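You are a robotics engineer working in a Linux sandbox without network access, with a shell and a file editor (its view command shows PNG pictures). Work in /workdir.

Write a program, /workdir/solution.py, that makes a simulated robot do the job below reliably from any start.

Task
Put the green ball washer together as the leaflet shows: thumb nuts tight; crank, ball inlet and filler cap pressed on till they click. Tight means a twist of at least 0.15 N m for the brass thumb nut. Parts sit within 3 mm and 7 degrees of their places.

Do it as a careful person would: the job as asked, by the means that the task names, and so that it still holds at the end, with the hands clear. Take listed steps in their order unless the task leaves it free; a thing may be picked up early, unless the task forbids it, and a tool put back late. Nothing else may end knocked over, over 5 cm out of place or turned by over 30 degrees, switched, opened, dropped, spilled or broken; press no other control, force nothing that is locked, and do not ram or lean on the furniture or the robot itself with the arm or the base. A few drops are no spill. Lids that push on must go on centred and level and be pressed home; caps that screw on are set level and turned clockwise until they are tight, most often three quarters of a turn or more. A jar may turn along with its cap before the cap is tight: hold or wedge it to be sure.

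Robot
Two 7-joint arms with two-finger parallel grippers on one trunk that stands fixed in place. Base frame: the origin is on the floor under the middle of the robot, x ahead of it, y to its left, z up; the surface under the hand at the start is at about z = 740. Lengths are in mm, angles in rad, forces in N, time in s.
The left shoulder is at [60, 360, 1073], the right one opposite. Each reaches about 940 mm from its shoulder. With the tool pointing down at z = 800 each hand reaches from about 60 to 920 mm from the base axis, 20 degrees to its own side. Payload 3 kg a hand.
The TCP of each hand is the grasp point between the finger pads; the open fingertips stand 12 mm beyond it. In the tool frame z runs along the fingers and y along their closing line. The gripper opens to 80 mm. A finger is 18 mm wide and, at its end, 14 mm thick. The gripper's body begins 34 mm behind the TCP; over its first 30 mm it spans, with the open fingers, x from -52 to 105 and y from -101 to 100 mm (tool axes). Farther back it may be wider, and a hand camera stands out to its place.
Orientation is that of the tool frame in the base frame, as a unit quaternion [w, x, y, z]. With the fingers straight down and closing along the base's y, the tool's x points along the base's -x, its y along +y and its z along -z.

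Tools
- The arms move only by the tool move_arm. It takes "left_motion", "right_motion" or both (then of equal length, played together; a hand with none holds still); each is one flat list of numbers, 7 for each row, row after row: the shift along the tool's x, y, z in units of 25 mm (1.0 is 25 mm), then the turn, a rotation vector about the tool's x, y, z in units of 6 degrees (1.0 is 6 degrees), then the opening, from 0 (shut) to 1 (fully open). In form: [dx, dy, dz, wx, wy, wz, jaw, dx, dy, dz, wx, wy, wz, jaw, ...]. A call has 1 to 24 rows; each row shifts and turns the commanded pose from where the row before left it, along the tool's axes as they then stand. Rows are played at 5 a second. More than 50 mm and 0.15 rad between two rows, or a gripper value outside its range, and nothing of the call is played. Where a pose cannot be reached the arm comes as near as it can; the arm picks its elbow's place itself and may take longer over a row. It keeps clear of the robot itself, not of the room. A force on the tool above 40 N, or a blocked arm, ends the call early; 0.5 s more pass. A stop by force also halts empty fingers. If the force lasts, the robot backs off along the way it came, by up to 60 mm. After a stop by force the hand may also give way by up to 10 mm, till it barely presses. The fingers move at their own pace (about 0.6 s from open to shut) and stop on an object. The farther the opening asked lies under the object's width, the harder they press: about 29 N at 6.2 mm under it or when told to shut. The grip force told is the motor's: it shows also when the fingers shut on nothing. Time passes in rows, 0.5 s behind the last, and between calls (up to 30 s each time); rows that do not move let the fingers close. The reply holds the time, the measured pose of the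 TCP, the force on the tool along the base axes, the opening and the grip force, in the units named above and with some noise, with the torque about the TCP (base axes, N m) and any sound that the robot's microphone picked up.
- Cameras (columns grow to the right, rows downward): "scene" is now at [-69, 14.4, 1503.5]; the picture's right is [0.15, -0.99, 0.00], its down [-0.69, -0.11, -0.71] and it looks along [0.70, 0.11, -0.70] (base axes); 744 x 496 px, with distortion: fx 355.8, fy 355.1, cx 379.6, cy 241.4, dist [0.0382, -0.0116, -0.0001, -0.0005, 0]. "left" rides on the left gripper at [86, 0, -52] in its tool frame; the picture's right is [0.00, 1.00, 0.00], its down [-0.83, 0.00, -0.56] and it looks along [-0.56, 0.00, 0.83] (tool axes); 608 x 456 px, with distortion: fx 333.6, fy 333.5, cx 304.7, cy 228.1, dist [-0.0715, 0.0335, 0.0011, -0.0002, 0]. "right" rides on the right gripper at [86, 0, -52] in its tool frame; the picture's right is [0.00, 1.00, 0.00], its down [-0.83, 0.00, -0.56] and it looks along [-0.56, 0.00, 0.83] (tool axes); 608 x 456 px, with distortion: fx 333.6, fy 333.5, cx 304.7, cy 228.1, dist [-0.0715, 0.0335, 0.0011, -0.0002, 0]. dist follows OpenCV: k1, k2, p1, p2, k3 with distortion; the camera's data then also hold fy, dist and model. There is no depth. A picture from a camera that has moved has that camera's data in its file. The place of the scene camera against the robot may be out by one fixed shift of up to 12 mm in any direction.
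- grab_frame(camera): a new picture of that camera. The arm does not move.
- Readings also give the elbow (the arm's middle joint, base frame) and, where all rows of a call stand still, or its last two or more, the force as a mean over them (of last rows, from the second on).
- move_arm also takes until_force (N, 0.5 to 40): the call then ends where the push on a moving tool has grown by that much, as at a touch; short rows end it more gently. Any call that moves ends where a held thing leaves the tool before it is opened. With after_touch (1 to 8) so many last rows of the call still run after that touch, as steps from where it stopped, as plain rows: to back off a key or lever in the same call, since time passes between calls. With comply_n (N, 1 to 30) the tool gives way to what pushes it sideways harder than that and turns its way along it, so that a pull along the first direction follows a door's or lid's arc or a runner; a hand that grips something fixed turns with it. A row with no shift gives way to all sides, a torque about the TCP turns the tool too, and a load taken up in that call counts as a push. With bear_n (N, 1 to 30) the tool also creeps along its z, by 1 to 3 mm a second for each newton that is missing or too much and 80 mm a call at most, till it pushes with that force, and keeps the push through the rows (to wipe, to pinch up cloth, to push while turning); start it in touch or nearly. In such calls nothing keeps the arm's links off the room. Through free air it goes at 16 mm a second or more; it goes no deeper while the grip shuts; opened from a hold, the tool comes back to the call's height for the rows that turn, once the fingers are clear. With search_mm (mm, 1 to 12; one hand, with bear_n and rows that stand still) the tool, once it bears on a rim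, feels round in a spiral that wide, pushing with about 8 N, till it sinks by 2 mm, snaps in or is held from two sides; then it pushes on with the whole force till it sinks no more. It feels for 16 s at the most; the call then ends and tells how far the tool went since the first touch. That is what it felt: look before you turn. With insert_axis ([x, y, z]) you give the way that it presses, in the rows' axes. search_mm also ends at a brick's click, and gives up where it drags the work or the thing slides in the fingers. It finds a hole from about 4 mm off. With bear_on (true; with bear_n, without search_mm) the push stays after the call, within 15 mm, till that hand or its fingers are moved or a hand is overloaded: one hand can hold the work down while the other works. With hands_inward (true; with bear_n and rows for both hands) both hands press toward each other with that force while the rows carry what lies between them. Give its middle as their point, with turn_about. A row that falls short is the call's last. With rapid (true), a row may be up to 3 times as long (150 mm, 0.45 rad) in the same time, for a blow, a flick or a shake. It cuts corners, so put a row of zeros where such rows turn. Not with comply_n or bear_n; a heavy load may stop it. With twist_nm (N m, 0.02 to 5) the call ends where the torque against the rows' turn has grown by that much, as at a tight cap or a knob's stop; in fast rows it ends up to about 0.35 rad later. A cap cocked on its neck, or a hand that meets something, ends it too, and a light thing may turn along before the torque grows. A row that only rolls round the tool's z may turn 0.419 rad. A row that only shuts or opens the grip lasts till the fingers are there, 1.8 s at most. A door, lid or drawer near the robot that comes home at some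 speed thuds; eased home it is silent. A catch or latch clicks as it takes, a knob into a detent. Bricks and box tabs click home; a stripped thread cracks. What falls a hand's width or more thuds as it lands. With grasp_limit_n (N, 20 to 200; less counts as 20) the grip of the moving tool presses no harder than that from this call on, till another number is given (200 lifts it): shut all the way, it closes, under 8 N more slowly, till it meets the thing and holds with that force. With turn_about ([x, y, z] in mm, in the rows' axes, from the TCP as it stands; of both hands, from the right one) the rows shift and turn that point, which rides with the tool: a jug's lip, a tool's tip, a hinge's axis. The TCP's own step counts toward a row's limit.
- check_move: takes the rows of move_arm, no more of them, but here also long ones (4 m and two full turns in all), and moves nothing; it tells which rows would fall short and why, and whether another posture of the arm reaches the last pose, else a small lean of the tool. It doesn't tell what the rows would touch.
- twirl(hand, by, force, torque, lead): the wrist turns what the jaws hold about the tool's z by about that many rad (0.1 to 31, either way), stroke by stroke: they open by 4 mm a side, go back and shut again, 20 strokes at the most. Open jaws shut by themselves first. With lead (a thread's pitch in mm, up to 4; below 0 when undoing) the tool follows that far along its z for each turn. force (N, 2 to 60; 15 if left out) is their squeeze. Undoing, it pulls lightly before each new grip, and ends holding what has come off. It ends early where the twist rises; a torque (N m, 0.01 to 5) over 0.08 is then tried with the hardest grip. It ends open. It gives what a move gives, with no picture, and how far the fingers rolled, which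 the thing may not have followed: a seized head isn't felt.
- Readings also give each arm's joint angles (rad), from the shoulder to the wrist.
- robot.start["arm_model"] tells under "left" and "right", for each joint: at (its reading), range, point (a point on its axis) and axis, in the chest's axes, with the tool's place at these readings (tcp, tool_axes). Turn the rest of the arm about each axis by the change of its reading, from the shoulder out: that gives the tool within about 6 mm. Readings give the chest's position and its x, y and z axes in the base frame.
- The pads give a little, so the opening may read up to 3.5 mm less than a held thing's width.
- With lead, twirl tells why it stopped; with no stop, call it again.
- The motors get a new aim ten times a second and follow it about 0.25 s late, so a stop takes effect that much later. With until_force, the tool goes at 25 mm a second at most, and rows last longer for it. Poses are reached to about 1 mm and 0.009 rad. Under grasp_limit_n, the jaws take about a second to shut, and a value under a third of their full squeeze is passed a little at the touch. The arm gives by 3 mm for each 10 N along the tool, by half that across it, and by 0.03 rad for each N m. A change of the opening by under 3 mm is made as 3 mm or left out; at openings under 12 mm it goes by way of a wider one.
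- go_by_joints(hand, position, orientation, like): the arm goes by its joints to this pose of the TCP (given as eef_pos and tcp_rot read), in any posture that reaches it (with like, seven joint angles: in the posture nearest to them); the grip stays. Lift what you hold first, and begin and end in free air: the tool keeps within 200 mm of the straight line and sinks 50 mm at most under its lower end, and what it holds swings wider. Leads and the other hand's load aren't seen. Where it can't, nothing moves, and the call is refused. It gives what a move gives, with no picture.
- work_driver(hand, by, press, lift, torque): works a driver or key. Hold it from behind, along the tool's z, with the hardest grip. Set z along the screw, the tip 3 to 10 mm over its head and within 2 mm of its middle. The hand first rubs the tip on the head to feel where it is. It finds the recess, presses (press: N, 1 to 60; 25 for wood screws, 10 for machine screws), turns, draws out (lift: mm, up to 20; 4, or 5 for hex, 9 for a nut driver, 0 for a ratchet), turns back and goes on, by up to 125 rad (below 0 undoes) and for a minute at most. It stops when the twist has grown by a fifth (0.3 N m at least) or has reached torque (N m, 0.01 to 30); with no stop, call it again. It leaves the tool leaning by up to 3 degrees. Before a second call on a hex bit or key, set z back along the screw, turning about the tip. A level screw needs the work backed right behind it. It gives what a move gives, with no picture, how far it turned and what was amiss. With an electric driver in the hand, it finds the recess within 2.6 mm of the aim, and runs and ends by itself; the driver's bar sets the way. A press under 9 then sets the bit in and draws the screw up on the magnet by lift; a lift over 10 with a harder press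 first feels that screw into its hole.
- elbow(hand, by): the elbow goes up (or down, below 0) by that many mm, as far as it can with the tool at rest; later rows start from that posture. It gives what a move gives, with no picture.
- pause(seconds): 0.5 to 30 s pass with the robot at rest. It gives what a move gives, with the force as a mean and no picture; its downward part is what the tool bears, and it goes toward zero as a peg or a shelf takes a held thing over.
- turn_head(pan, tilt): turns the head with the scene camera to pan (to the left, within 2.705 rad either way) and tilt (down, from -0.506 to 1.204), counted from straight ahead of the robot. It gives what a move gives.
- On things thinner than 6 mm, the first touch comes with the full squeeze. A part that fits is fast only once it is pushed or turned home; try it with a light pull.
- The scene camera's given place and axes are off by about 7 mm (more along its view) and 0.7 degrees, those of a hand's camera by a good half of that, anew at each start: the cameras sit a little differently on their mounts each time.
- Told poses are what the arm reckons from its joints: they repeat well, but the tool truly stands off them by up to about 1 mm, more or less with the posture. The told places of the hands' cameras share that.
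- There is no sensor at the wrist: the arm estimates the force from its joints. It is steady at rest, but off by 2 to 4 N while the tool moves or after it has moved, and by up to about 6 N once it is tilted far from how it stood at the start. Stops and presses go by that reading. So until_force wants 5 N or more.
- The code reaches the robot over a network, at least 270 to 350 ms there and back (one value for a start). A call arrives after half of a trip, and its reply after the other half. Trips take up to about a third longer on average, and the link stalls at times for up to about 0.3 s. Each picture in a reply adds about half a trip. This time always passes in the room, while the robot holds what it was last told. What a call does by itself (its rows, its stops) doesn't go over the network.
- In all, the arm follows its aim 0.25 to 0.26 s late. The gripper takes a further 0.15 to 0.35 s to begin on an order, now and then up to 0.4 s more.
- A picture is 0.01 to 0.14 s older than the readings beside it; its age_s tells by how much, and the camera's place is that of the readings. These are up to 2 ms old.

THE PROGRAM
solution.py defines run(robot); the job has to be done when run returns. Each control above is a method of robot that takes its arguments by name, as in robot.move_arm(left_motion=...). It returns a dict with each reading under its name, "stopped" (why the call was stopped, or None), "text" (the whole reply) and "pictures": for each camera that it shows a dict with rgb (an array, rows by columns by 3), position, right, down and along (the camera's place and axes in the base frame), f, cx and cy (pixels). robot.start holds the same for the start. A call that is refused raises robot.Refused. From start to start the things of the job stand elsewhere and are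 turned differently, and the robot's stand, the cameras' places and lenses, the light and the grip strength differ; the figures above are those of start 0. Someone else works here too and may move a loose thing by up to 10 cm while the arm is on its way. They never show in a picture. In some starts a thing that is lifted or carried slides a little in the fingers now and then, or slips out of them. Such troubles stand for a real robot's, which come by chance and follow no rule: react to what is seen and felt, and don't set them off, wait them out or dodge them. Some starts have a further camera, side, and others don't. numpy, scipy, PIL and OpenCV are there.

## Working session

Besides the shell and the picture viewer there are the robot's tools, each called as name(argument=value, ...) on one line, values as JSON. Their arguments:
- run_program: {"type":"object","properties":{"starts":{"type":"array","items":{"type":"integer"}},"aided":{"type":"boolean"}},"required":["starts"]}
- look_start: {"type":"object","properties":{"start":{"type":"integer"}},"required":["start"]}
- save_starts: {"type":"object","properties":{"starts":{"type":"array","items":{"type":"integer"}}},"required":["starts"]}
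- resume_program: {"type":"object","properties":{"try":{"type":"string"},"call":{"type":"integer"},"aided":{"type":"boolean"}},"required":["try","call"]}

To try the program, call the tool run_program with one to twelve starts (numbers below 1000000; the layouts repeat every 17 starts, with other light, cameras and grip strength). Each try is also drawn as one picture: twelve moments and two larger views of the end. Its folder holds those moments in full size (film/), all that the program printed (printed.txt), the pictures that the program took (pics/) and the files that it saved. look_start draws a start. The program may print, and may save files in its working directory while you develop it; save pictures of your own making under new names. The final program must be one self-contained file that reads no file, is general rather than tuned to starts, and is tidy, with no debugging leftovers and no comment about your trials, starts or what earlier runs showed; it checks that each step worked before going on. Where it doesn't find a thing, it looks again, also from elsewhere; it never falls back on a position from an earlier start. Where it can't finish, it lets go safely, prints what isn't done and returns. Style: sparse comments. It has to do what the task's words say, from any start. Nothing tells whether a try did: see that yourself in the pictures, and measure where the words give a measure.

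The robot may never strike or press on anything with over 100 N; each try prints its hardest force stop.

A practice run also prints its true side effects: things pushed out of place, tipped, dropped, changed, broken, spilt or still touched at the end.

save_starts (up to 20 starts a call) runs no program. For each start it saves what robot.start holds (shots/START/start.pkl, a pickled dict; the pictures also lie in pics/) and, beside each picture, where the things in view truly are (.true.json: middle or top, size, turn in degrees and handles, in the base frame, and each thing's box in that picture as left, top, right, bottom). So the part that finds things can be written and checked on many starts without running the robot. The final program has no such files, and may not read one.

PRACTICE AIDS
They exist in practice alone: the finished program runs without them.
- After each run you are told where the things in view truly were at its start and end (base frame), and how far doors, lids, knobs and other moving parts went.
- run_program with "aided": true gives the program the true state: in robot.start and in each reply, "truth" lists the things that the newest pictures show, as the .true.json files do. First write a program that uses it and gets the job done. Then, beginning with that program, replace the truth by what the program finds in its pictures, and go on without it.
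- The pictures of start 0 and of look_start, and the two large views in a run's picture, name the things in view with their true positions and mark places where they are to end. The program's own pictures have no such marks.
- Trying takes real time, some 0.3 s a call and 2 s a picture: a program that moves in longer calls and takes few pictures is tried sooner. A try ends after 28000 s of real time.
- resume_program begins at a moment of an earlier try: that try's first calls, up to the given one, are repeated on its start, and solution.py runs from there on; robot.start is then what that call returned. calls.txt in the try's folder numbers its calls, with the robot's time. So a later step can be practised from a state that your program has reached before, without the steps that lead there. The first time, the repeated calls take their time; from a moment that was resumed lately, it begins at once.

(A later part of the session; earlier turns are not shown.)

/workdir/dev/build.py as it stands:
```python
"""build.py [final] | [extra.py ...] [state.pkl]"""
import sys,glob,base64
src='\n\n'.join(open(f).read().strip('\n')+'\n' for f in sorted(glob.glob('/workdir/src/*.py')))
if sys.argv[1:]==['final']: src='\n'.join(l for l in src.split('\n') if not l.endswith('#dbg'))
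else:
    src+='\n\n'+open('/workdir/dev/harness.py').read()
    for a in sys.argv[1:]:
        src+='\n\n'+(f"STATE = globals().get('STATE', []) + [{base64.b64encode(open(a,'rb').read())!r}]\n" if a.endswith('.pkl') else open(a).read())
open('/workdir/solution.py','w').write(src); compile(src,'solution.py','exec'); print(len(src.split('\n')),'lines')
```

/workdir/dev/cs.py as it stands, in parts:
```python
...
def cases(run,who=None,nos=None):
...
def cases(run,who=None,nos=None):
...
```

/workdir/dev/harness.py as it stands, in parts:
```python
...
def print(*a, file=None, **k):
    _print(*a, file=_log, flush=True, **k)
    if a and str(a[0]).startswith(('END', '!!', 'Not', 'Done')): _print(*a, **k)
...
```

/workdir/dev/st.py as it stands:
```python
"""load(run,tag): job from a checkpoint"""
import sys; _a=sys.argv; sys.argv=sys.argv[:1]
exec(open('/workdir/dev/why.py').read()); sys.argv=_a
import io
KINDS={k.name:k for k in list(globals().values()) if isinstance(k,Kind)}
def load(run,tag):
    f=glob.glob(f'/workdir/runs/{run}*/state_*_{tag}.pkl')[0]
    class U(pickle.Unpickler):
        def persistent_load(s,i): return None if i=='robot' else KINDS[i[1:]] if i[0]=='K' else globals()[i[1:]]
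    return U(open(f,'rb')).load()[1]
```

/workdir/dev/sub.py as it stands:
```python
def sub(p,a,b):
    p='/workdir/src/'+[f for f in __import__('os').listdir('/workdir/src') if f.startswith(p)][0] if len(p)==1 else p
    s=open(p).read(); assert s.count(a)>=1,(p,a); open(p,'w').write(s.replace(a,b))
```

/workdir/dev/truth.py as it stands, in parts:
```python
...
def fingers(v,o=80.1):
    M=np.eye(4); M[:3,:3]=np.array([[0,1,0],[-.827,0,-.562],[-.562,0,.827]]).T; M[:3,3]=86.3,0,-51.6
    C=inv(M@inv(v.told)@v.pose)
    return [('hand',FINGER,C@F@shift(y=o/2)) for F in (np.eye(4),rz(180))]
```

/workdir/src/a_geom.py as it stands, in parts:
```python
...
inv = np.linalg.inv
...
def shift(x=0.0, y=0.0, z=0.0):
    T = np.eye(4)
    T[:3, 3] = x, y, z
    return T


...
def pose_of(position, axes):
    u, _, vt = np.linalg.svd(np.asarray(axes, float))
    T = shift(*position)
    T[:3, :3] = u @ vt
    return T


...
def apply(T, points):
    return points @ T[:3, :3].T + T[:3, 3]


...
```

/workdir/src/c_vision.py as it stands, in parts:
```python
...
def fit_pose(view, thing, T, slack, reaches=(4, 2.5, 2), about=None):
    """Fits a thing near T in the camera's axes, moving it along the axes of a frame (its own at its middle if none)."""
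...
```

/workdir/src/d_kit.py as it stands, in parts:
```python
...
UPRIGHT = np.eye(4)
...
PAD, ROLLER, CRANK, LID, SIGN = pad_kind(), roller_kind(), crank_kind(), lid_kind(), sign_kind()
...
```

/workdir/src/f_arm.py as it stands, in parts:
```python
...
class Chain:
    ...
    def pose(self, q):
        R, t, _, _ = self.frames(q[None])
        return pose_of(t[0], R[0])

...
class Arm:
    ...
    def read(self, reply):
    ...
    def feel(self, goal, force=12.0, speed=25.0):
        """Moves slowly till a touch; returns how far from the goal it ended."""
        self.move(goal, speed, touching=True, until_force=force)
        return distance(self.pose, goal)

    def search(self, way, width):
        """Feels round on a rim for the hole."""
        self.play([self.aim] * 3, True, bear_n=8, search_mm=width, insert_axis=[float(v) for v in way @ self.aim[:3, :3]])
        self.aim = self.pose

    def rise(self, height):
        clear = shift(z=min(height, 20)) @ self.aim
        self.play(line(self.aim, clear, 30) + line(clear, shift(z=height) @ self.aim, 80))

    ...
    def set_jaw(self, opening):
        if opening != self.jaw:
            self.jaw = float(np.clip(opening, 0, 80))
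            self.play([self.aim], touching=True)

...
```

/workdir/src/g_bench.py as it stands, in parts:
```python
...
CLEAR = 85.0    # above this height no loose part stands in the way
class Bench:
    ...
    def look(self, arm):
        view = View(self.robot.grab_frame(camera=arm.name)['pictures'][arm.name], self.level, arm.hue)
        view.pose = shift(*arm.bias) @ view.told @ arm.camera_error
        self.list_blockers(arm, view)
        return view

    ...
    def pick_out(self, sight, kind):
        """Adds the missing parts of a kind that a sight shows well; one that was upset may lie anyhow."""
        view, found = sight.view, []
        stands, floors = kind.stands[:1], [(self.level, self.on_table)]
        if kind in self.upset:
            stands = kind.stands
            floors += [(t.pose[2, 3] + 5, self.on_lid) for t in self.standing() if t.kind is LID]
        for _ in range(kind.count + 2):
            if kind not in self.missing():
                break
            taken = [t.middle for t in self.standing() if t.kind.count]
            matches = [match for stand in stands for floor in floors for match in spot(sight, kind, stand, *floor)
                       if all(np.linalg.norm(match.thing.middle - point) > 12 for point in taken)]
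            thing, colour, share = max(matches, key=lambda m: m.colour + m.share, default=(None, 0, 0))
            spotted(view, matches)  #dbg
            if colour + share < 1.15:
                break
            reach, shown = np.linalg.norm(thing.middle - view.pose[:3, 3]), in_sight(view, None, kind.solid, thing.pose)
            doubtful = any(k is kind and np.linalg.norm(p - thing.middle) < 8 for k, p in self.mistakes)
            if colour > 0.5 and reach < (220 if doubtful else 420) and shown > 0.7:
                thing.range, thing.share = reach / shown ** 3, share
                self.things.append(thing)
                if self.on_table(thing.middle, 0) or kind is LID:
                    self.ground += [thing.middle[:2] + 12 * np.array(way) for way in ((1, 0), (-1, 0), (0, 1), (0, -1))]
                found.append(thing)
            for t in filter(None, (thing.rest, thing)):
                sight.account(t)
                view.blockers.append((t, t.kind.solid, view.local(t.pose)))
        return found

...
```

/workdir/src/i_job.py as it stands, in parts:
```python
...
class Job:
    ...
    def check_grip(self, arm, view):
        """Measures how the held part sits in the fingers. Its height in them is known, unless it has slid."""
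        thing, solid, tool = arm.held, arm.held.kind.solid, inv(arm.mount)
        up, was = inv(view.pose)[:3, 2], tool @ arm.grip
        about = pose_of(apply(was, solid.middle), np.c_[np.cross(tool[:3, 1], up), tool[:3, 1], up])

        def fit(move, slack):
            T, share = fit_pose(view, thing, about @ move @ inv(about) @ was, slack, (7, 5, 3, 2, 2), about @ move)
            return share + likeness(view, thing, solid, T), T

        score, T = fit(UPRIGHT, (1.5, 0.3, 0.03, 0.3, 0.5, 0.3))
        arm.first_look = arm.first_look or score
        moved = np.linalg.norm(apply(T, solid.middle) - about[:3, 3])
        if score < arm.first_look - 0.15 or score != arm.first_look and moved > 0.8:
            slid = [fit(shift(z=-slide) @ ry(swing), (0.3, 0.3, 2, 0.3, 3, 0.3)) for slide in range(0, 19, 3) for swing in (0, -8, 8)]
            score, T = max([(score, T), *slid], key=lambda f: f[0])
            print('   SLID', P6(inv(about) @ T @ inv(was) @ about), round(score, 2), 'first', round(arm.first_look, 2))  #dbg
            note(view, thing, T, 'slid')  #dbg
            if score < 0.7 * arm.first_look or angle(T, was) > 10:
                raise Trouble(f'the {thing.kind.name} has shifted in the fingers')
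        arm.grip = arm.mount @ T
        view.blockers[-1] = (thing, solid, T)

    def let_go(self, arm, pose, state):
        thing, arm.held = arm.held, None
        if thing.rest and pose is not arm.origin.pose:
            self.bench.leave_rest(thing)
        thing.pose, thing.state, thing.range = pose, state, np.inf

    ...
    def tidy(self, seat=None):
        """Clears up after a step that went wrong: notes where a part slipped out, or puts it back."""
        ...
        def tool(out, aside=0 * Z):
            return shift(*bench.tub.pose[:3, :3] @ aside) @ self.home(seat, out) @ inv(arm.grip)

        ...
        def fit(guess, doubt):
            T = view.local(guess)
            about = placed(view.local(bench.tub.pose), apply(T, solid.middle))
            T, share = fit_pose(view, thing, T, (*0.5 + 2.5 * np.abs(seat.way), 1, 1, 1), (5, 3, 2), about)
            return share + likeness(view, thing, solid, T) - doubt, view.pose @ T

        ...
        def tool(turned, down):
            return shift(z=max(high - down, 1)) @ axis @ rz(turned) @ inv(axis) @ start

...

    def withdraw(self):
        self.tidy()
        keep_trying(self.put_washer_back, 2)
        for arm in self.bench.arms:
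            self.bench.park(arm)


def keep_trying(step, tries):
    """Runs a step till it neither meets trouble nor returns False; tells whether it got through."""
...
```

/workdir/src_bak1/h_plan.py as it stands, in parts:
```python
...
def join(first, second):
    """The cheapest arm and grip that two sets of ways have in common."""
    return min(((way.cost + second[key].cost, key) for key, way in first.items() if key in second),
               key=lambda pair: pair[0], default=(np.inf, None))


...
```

```bash
cd /workdir; grep -h -A1 "search_mm" runs/03[23]*/log.txt | cut -c1-520 | sed 's/insert_axis[^]]*]//' | head -60
```

```text
  #53 129s move l n3 [799.8, 50.4, 851.2] F[-0.7, 1.2, 1.0]  o49.0 g37.9 q3 -0.2 {'bear_n': 8, 'search_mm': 3, '} the left tool went since the first touch: [0.1, 0.6, -15.6] stopped in row 3 (left hand): it sank and bears again, or is held from two sides; the commanded pose is now the measured one
   SEARCHED [ 0.92  0.39 11.3 ]
--
  #75 173s move l n3 [641.9, 51.8, 876.8] F[-1.2, -1.0, 1.5]  o49.1 g37.4 q3 0.5 {'bear_n': 8, 'search_mm': 3, '} the left tool went since the first touch: [2.7, 1.2, -24.0] stopped in row 3 (left hand): it sank and bears again, or is held from two sides; the commanded pose is now the measured one
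   SEARCHED [ 3.15  1.37 39.64]
--
  #84 189s move l n3 [637.1, 49.6, 853.3] F[0.3, -1.2, 1.0]  o49.1 g37.0 q3 0.5 {'bear_n': 8, 'search_mm': 4, '} the left tool went since the first touch: [1.3, -0.5, -19.4] stopped in row 3 (left hand): it sank and bears again, or is held from two sides; the commanded pose is now the measured one
   SEARCHED [ 3.36 -0.24 13.54]
--
  #104 234s move r n3 [719.4, -2.4, 810.0] F[0.2, -0.2, 0.8]  o13.5 g38.0 q3 0.1 {'bear_n': 8, 'search_mm': 3, '} the right tool went since the first touch: [-0.5, -0.5, -44.7] stopped in row 3 (right hand): it sank and bears again, or is held from two sides; the commanded pose is now the measured one
   SEARCHED [-1.09 -0.23  0.95]
--
  #374 851s move l n3 [794.0, 113.0, 866.7] F[0.8, -1.0, 0.7]  o19.7 g38.4 q3 0.5 {'bear_n': 8, 'search_mm': 3, '} the left tool went since the first touch: [-0.1, 0.1, 0.0] stopped in row 3 (left hand): it sank and bears again, or is held from two sides; the commanded pose is now the measured one
   SEARCHED [-0.47  0.48  6.38]
--
  #493 1153s move l n3 [773.1, 48.0, 862.6] F[1.1, -0.8, -0.7]  o28.5 g38.0 q3 0.3 {'bear_n': 8, 'search_mm': 3, '} the left tool went since the first touch: [-1.7, 1.1, -4.5] stopped in row 3 (left hand): it sank and bears again, or is held from two sides; the commanded pose is now the measured one
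   SEARCHED [-1.83  1.32  1.72]
--
  #54 125s move l n3 [801.1, 149.9, 851.7] F[2.8, -3.8, -0.8]  o49.3 g43.2 q3 0.0 {'bear_n': 8, 'search_mm': 3, '} the left tool went since the first touch: [-0.1, -0.1, -18.6] stopped in row 3 (left hand): it sank and bears again, or is held from two sides; the commanded pose is now the measured one
   SEARCHED [-0.21 -0.14 14.75]
--
  #294 748s move l n3 [710.4, 202.8, 832.8] F[1.6, -3.2, 1.0]  o13.6 g42.9 q3 0.5 {'bear_n': 8, 'search_mm': 3, '} the left tool went since the first touch: [0.0, -0.3, -2.1] stopped in row 3 (left hand): it sank and bears again, or is held from two sides; the commanded pose is now the measured one
   SEARCHED [ 1.87 -0.13 -5.9 ]
--
  #317 798s move r n3 [754.5, 46.5, 816.6] F[-0.4, -1.9, -1.5]  o18.3 g42.8 q3 0.3 {'bear_n': 8, 'search_mm': 3, '} the right tool went since the first touch: [1.9, 13.2, 2.7] stopped in row 3 (right hand): it sank and bears again, or is held from two sides; the commanded pose is now the measured one
   SEARCHED [2.86 2.58 2.7 ]
--
  #413 1016s move l n3 [633.6, 215.2, 865.5] F[3.4, -1.6, 0.3]  o19.7 g42.8 q3 0.1 {'bear_n': 8, 'search_mm': 3, '} the left tool went since the first touch: [-2.6, 0.1, -4.9] stopped in row 3 (left hand): it sank and bears again, or is held from two sides; the commanded pose is now the measured one
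   SEARCHED [-1.88  0.02  6.7 ]
--
  #464 1149s move l n3 [783.3, 214.4, 865.5] F[0.8, -2.5, -0.8]  o19.7 g43.1 q3 0.1 {'bear_n': 8, 'search_mm': 3, '} the left tool went since the first touch: [-3.3, 1.2, -4.8] stopped in row 3 (left hand): it sank and bears again, or is held from two sides; the commanded pose is now the measured one
   SEARCHED [-2.19  0.86  6.09]
--
  #566 1417s move l n3 [763.8, 151.9, 860.8] F[4.0, -3.8, -1.1]  o28.4 g43.2 q3 0.1 {'bear_n': 8, 'search_mm': 3, '} the left tool went since the first touch: [-2.1, 0.3, -4.5] stopped in row 3 (left hand): it sank and bears again, or is held from two sides; the commanded pose is now the measured one
   SEARCHED [-2.21  0.42  1.53]
--
  #52 125s move l n3 [801.1, 149.5, 852.4] F[-1.3, 1.5, 0.7]  o48.9 g39.6 q3 0.1 {'bear_n': 8, 'search_mm': 3, '} the left tool went since the first touch: [0.0, -0.1, -20.2] stopped in row 3 (left hand): it sank and bears again, or is held from two sides; the commanded pose is now the measured one
   SEARCHED [ 0.04 -0.16 13.72]
--
  #88 197s move l n3 [719.9, 96.8, 811.6] F[-4.2, 0.8, 0.8]  o13.5 g39.9 q3 0.0 {'bear_n': 8, 'search_mm': 3, '} the left tool went since the first touch: [-0.9, 0.1, -45.7] stopped in row 3 (left hand): it sank and bears again, or is held from two sides; the commanded pose is now the measured one
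   SEARCHED [-1.    0.08 -0.12]
--
  #126 297s move l n3 [718.3, 201.9, 811.4] F[-2.1, 0.8, 0.5]  o13.5 g39.7 q3 0.2 {'bear_n': 8, 'search_mm': 3, '} the left tool went since the first touch: [-1.0, -0.4, 0.1] stopped in row 3 (left hand): it sank and bears again, or is held from two sides; the commanded pose is now the measured one
   SEARCHED [-1.33 -0.01 -0.1 ]
--
  #163 371s move l n3 [719.9, 97.2, 836.3] F[-1.5, -1.3, -0.4]  o13.8 g40.2 q3 0.2 {'bear_n': 8, 'search_mm': 3, '} the left tool went since the first touch: [-1.0, 0.8, 0.1] stopped in row 3 (left hand): it sank and bears again, or is held from two sides; the commanded pose is now the measured one
   SEARCHED [-1.19  0.13 -0.2 ]
--
  #182 409s move l n3 [718.6, 202.2, 838.9] F[-3.1, -0.3, 0.3]  o13.8 g40.0 q3 -0.2 {'bear_n': 8, 'search_mm': 3, '} the left tool went since the first touch: [-0.8, 0.3, -29.6] stopped in row 3 (left hand): it sank and bears again, or is held from two sides; the commanded pose is now the measured one
   SEARCHED [-1.04  0.52 -0.  ]
--
  #260 574s move l n3 [643.3, 87.5, 866.3] F[-2.0, 1.1, 0.6]  o19.7 g39.6 q3 0.3 {'bear_n': 8, 'search_mm': 3, '} the left tool went since the first touch: [-1.1, 0.2, -4.7] stopped in row 3 (left hand): it sank and bears again, or is held from two sides; the commanded pose is now the measured one
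   SEARCHED [-0.9   0.38  5.8 ]
--
  #370 826s move l n3 [794.0, 213.2, 866.5] F[-3.3, 0.5, -0.2]  o20.5 g39.8 q3 0.2 {'bear_n': 8, 'search_mm': 3, '} the left tool went since the first touch: [-3.0, 0.1, -5.1] stopped in row 3 (left hand): it sank and bears again, or is held from two sides; the commanded pose is now the measured one
   SEARCHED [-2.65  0.03  6.19]
--
  #420 954s move l n3 [794.1, 89.1, 866.4] F[-2.2, 0.3, -0.7]  o20.8 g40.1 q3 0.1 {'bear_n': 8, 'search_mm': 3, '} the left tool went since the first touch: [-0.1, 0.0, -0.1] stopped in row 3 (left hand): it sank and bears again, or is held from two sides; the commanded pose is now the measured one
   SEARCHED [-0.79 -0.58  5.5 ]
--
```

View /workdir/v/a.png

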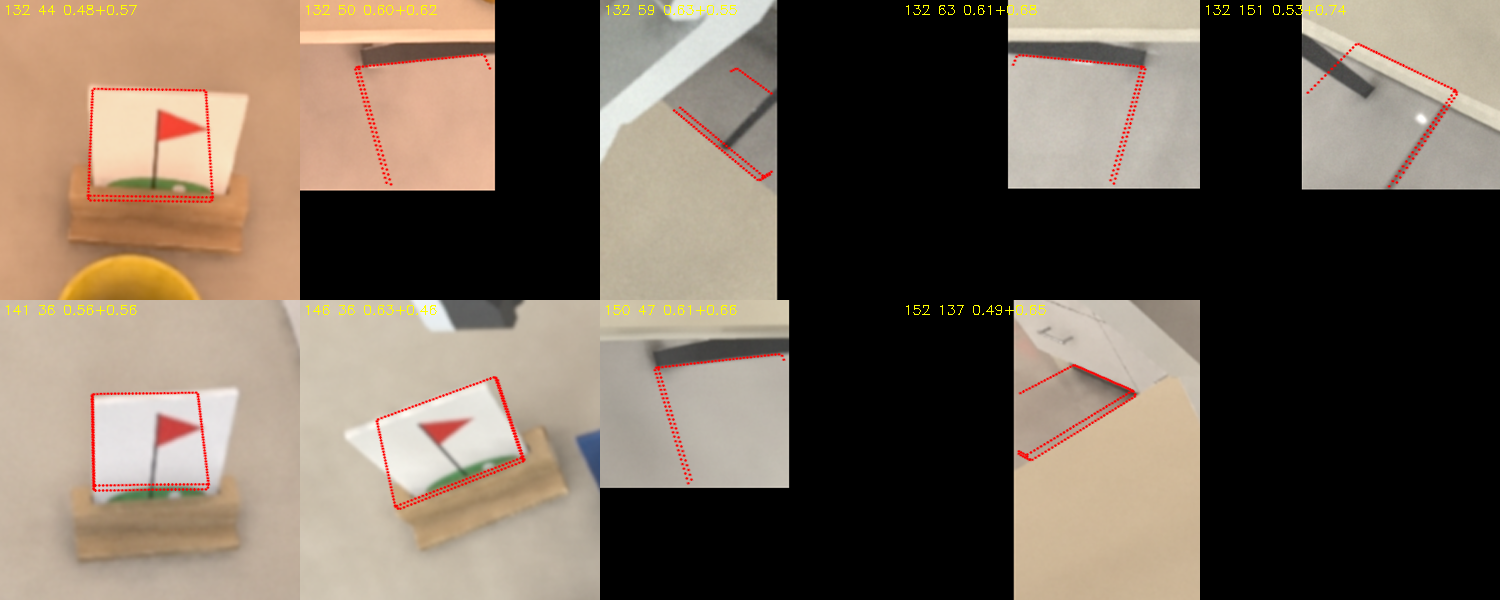

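```bash
cd /workdir; grep -h "search_mm" runs/033_start142/log.txt | cut -c1-700 | sed 's/insert_axis[^]]*]//' | head -3; for s in 132 142 147; do echo == $s; grep -B9 -A6 "fingers missed" runs/033_start$s/log.txt | cut -c1-150; done
```

```text
  #50 126s move l n3 [801.4, 50.1, 851.9] F[-0.5, 1.5, 2.1]  o49.1 g37.3 q3 0.0 {'bear_n': 8, 'search_mm': 3, '} the left tool went since the first touch: [0.1, 1.0, -20.5] stopped in row 3 (left hand): the force on the tool passed its limit at 40 N (the readings are from after the stop); the commanded pose is now the measured one
  #72 171s move l n3 [638.4, 50.1, 852.5] F[0.1, 1.6, 2.3]  o49.1 g37.4 q3 0.6 {'bear_n': 8, 'search_mm': 3, '} the left tool went since the first touch: [0.5, 0.4, -19.1] stopped in row 3 (left hand): it sank and bears again, or is held from two sides; the commanded pose is now the measured one
== 132
  #135 335s move r n16 [713.7, -146.9, 840.1] F[-1.1, 1.0, 0.6]  o25.6 g0.0 q3 -0.1  
  #136 pic right
     spot upper bearing [ 709.1 -206.5  755.9] up [0 0 1] yaw 156 0.85+0.92 vis 1.00 range 162 
     observe 0.4s roll0.3 bear0.8 +upper bearing 
  #137 337s move r n1 [712.4, -146.5, 840.5] F[-0.1, 0.8, 0.8]  o25.6 g0.0 q3 -0.1  
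  #138 341s move r n17 [712.8, -146.9, 760.0] F[-1.0, -0.3, -0.1]  o25.6 g0.1 q3 -0.1 {'until_force': 10} 
  #139 342s move r n1 [712.7, -147.1, 759.8] F[-1.1, -0.3, -0.1]  o0.0 g25.2 q3 -0.1  
  #140 344s move r n1 [712.7, -147.1, 759.8] F[-1.1, -0.3, -0.1]  o26.0 g0.2 q3 -0.1  
  #141 347s move r n11 [713.5, -146.8, 842.7] F[-1.2, -1.1, 1.2]  o26.0 g0.0 q3 -0.1  
Trouble: the fingers missed the lower bearing.
PLAN left lower bearing 1.0s cost 6.5 right w13.8  tool [712.0 -146.3 758.9 | 0.1 10.0 -0.8] -> [719.9 103.4 810.9 | 15.7 0.0 -179.1]
  #142 350s move r n5 [711.8, -146.8, 842.7] F[-0.7, -0.2, 1.4]  o26.0 g0.0 q3 -0.1  
  #143 pic right
     spot lower bearing [731.5 -62.9 748.4] up [0 0 1] yaw 157 0.83+0.90 vis 1.00 range 206 
     observe 0.4s cran2.0 nut1.0 bear0.3 +lower bearing LOST lower bearing [ 711.99 -146.31  748.4 ]
PLAN left lower bearing 8.0s cost 31.4 right w36.32338365901747 skewed STOPOVER tool [731.5 -62.9 757.6 | 6.3 -6.3 89.8] -> [555.7 -107.4 757.6 | 1.6 
== 142
  #96 233s move r n9 [762.5, -48.3, 840.8] F[-0.6, 0.7, 1.3]  o45.6 g0.0 q3 0.0 {'until_force': 12.0} 
  #97 pic right
     spot lower bearing [763.4 -48.2 748.6] up [0 0 1] yaw -1 0.77+0.95 vis 1.00 range 185 
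     observe 0.3s +lower bearing 
  #98 235s move r n1 [763.6, -47.9, 840.8] F[-0.5, 1.0, 1.2]  o45.6 g0.0 q3 0.0  
  #99 240s move r n17 [763.4, -47.9, 759.2] F[-1.8, 0.8, 1.2]  o45.6 g0.1 q3 0.1 {'until_force': 10} 
  #100 241s move r n1 [763.4, -47.9, 759.3] F[-1.7, 0.8, 1.2]  o0.0 g26.9 q3 0.1  
  #101 243s move r n1 [763.4, -47.9, 759.3] F[-1.7, 0.8, 1.2]  o46.0 g0.1 q3 0.1  
  #102 246s move r n11 [761.7, -48.0, 841.4] F[-0.2, -0.4, 0.0]  o46.0 g0.1 q3 0.0  
Trouble: the fingers missed the lower bearing.
PLAN left lower bearing 8.2s cost 29.7 right w33.6 STOPOVER tool [763.4 -48.2 758.8 | 23.2 -23.7 86.7] -> [553.1 101.2 758.8 | 11.8 -28.4 43.9]
  #103 260s move r n24 [762.0, -47.9, 885.2] F[-0.7, 0.1, 1.0]  o46.0 g0.0 q3 0.3  
  #104 263s move r n9 [762.5, -47.5, 885.6] F[-1.0, -0.3, 0.9]  o46.0 g0.1 q3 0.5  
  #105 265s move r n9 [763.1, -48.2, 841.3] F[-1.2, -0.2, 0.7]  o46.0 g0.0 q3 0.5 {'until_force': 12.0} 
  #106 pic right
     spot lower bearing [681.2 -75.5 748.6] up [0 0 1] yaw 177 0.66+0.86 vis 0.88 range 140 
== 147
  #106 263s move r n12 [821.9, -55.6, 841.7] F[-1.1, 1.0, 1.2]  o45.6 g0.0 q3 0.0 {'until_force': 12.0} 
  #107 pic right
     spot lower bearing [823.9 -54.7 748.5] up [0 0 1] yaw -4 0.72+0.92 vis 1.00 range 183 
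     observe 0.7s +lower bearing 
  #108 265s move r n1 [823.7, -54.5, 840.8] F[-0.8, 1.3, 1.3]  o45.6 g0.0 q3 0.0  
  #109 269s move r n16 [823.6, -54.8, 763.9] F[-0.1, 2.0, 0.9]  o45.6 g0.0 q3 0.0 {'until_force': 10} 
  #110 270s move r n1 [823.4, -55.2, 763.1] F[-0.4, 2.1, 0.2]  o0.0 g26.3 q3 0.0  
  #111 272s move r n1 [823.4, -55.2, 763.1] F[-0.2, 2.1, 0.3]  o45.6 g0.0 q3 0.0  
  #112 275s move r n10 [822.0, -56.1, 841.6] F[-1.6, 1.2, 0.7]  o45.6 g0.0 q3 -0.0  
Trouble: the fingers missed the lower bearing.
PLAN left lower bearing 3.2s cost 42.9 right w33.6 STOPOVER tool [823.9 -54.7 763.4 | 20.4 19.2 -91.9] -> [582.7 -117.6 763.4 | -19.6 19.6 88.4]
  #113 279s move r n2 [823.9, -54.8, 854.8] F[0.7, -0.6, 0.9]  o45.6 g0.2 q3 0.0  
  #114 281s move r n3 [823.6, -55.0, 841.9] F[0.2, 0.9, 0.5]  o45.6 g0.0 q3 0.0 {'until_force': 12.0} 
  #115 pic right
     spot lower bearing [747.9 -84.8 748.5] up [0 0 1] yaw 176 0.46+0.74 vis 0.43 range 214 next [0 0 1] 0.51+0.42
     observe 1.4s  LOST lower bearing [823.94 -54.7  748.47]
```

```bash
cd /workdir; export OMP_NUM_THREADS=1 OPENBLAS_NUM_THREADS=1; cat > /tmp/e.py <<'E'
exec(open('/workdir/dev/sub.py').read())
sub('g',"""            if colour > 0.5 and reach < (220 if doubtful else 420) and shown > 0.7:""",
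"""            usual = kind.stands[0].pose[2, :3] @ thing.pose[2, :3] > 0.9
            if colour > 0.5 and reach < (220 if doubtful else 420) and shown > (0.7 if usual else 0.85):""")
sub('f',"bear_n=8, search_mm","bear_n=6, search_mm")
sub('i',"""    def withdraw(self):
        self.tidy()
        keep_trying(self.put_washer_back, 2)
""","""    def lay_down(self, arm):
        \"\"\"Lowers a part that cannot be put back till it rests on whatever is below, and lets go.\"\"\"
        lowest = apply(arm.aim @ arm.grip, arm.held.kind.solid.corners)[:, 2].min()
        arm.feel(shift(z=self.bench.level - lowest) @ arm.aim, 6)
        self.let_go(arm, arm.pose @ arm.grip, 'loose')
        arm.set_jaw(arm.width + 12)
        arm.rise(CLEAR)

    def withdraw(self):
        keep_trying(self.tidy, 2)
        for arm in self.bench.arms:
            if arm.held:
                self.lay_down(arm)
        keep_trying(self.put_washer_back, 2)
""")
E
python3 /tmp/e.py; cat > /tmp/g1.py <<'E'
exec(open('/workdir/dev/cs.py').read())
np.set_printoptions(precision=1)
import collections
res=collections.defaultdict(list)
for st,no,who,job,arm,seat in cases('033_',['fetch','enter','go']):
    if arm.held and arm.held.kind in (PAD,SIGN):
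        v=job.bench.look(arm); thing=arm.held; solid=thing.kind.solid; tool=inv(arm.mount)
        up, was = inv(v.pose)[:3, 2], tool @ arm.grip
        about = pose_of(apply(was, solid.middle), np.c_[np.cross(tool[:3, 1], up), tool[:3, 1], up])
        T,share=fit_pose(v,thing,was,(1.5, 0.3, 0.03, 0.3, 0.5, 0.3),(7,5,3,2,2),about)
        T2,share2=fit_pose(v,thing,was,(1.5, 0.5, 1, 1, 1.5, 3),(7,5,3,2,2),about)
        res[st,thing.kind.name].append(f'{share:.2f}/{share2:.2f}'+(P6(inv(about)@T2@inv(T)@about) if share2>share+.1 else ''))
for k,l in res.items(): print(*k,' '.join(l))
E
python3 /tmp/g1.py
```

```text
114 brush pad 0.90/0.91 0.90/0.88 0.86/0.88 0.91/0.90 0.93/0.92 0.93/0.94
114 sign 0.62/0.95[0 -0 -1|0 0 3] 0.59/0.96[0 -0 -0|0 -0 3] 0.60/0.96[0 -0 -0|0 -1 3]
128 brush pad 0.73/0.93[0 -0 -0|1 -0 2] 0.68/0.88[-0 -0 -0|0 -0 2] 0.81/0.88 0.94/0.94 0.93/0.91 0.84/0.85
128 sign 0.85/0.94 0.91/0.96 0.96/0.95
132 brush pad 0.65/0.78[-1 -0 0|0 -0 2] 0.57/0.77[-1 -0 0|0 -0 2] 0.66/0.80[-1 -0 0|0 -0 1] 0.62/0.79[-0 -0 0|0 -0 2] 0.73/0.80 0.75/0.80
137 brush pad 0.58/0.83[-0 0 -0|-0 -0 -2] 0.57/0.78[-0 0 -0|0 -0 -2] 0.71/0.83[0 0 -0|-0 -1 -1] 0.59/0.76[-0 0 -0|-0 -0 -2] 0.59/0.80[-0 0 -0|-0 -0 -2] 0.56/0.76[-0 0 -0|0 -0 -2]
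137 sign 0.95/0.95 0.91/0.92 0.87/0.91
141 brush pad 0.66/0.88[0 0 -0|0 -0 -1] 0.69/0.87[0 0 -0|0 -1 -1] 0.61/0.86[1 0 -0|0 -0 -1] 0.91/0.92 0.87/0.88 0.65/0.73
141 sign 0.46/0.94[-0 -1 -1|0 -1 6] 0.49/0.97[-1 -1 -1|0 -1 6] 0.44/0.91[-1 -1 -1|0 -1 6]
142 brush pad 0.79/0.87 0.68/0.84[0 0 -0|-0 -1 -2] 0.72/0.84[0 0 -0|-0 -0 -2] 0.87/0.95 0.90/0.91 0.86/0.84
142 sign 0.73/0.94[1 0 -0|0 0 1] 0.77/0.96[0 -0 -0|-0 -0 2] 0.75/0.93[1 -0 -0|0 0 2]
143 brush pad 0.88/0.88 0.82/0.87 0.89/0.92 0.82/0.86 0.80/0.86 0.61/0.80[-1 -0 -1|-0 -1 1]
143 sign 0.66/0.73 0.79/0.94[1 -0 -0|-0 0 -1] 0.65/0.95[1 -0 -1|-1 1 -2]
144 brush pad 0.87/0.89 0.82/0.87 0.84/0.88 0.94/0.94 0.96/0.96 0.96/0.93
144 sign 0.82/0.96[1 -0 -1|-0 -0 -1] 0.95/0.97
146 brush pad 0.69/0.87[-0 0 0|-0 -0 -2] 0.67/0.86[-0 0 0|-0 -0 -2] 0.69/0.85[-0 0 0|-0 -0 -2] 0.66/0.88[0 -0 -0|-0 -0 1] 0.66/0.81[-0 -0 -0|-0 -1 1] 0.67/0.84[-0 -0 0|0 1 1]
146 sign 0.89/0.95 0.97/0.97
147 brush pad 0.59/0.76[-0 1 -0|0 -0 -3] 0.58/0.72[-0 0 0|0 -0 -2] 0.60/0.78[-0 0 -0|0 -0 -2] 0.53/0.79[-0 0 -0|-0 -3 -1] 0.54/0.80[0 0 -0|-0 -3 -2] 0.88/0.94 0.86/0.92 0.81/0.90
147 sign 0.89/0.91 0.75/0.85[0 -0 0|-1 -0 -1] 0.92/0.93
150 brush pad 0.72/0.87[0 -0 -0|-0 -0 1] 0.71/0.85[0 -0 -0|-0 -1 1] 0.72/0.88[1 0 -0|-0 -0 1] 0.91/0.93 0.92/0.91 0.87/0.84
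152 brush pad 0.66/0.88[-0 -0 0|-0 -1 1] 0.78/0.82 0.70/0.86[0 -0 -0|0 -0 1] 0.60/0.81[-0 -0 -0|-0 -0 1] 0.58/0.79[-0 -0 -0|0 -0 1] 0.75/0.87[-0 -0 -0|-0 -0 1]
152 sign 0.93/0.93 0.94/0.95 0.93/0.94
```

```bash
cd /workdir; export OMP_NUM_THREADS=1 OPENBLAS_NUM_THREADS=1; cat > /tmp/e.py <<'E'
exec(open('/workdir/dev/sub.py').read())
sub('i',"""        score, T = fit(UPRIGHT, (1.5, 0.3, 0.03, 0.3, 0.5, 0.3))
""","""        # A plate that is held by its edges is not squared up by the fingers.
        score, T = fit(UPRIGHT, (1.5, 0.3, 0.03, 0.3, 0.5, 2 if thing.kind in (PAD, SIGN) else 0.3))
""")
E
python3 /tmp/e.py; python3 dev/build.py; df -h /workdir | tail -1; du -sh runs
```

```text
2382 lines
/dev/vda        252G  2.0G   80G   3% /
421M	runs
```

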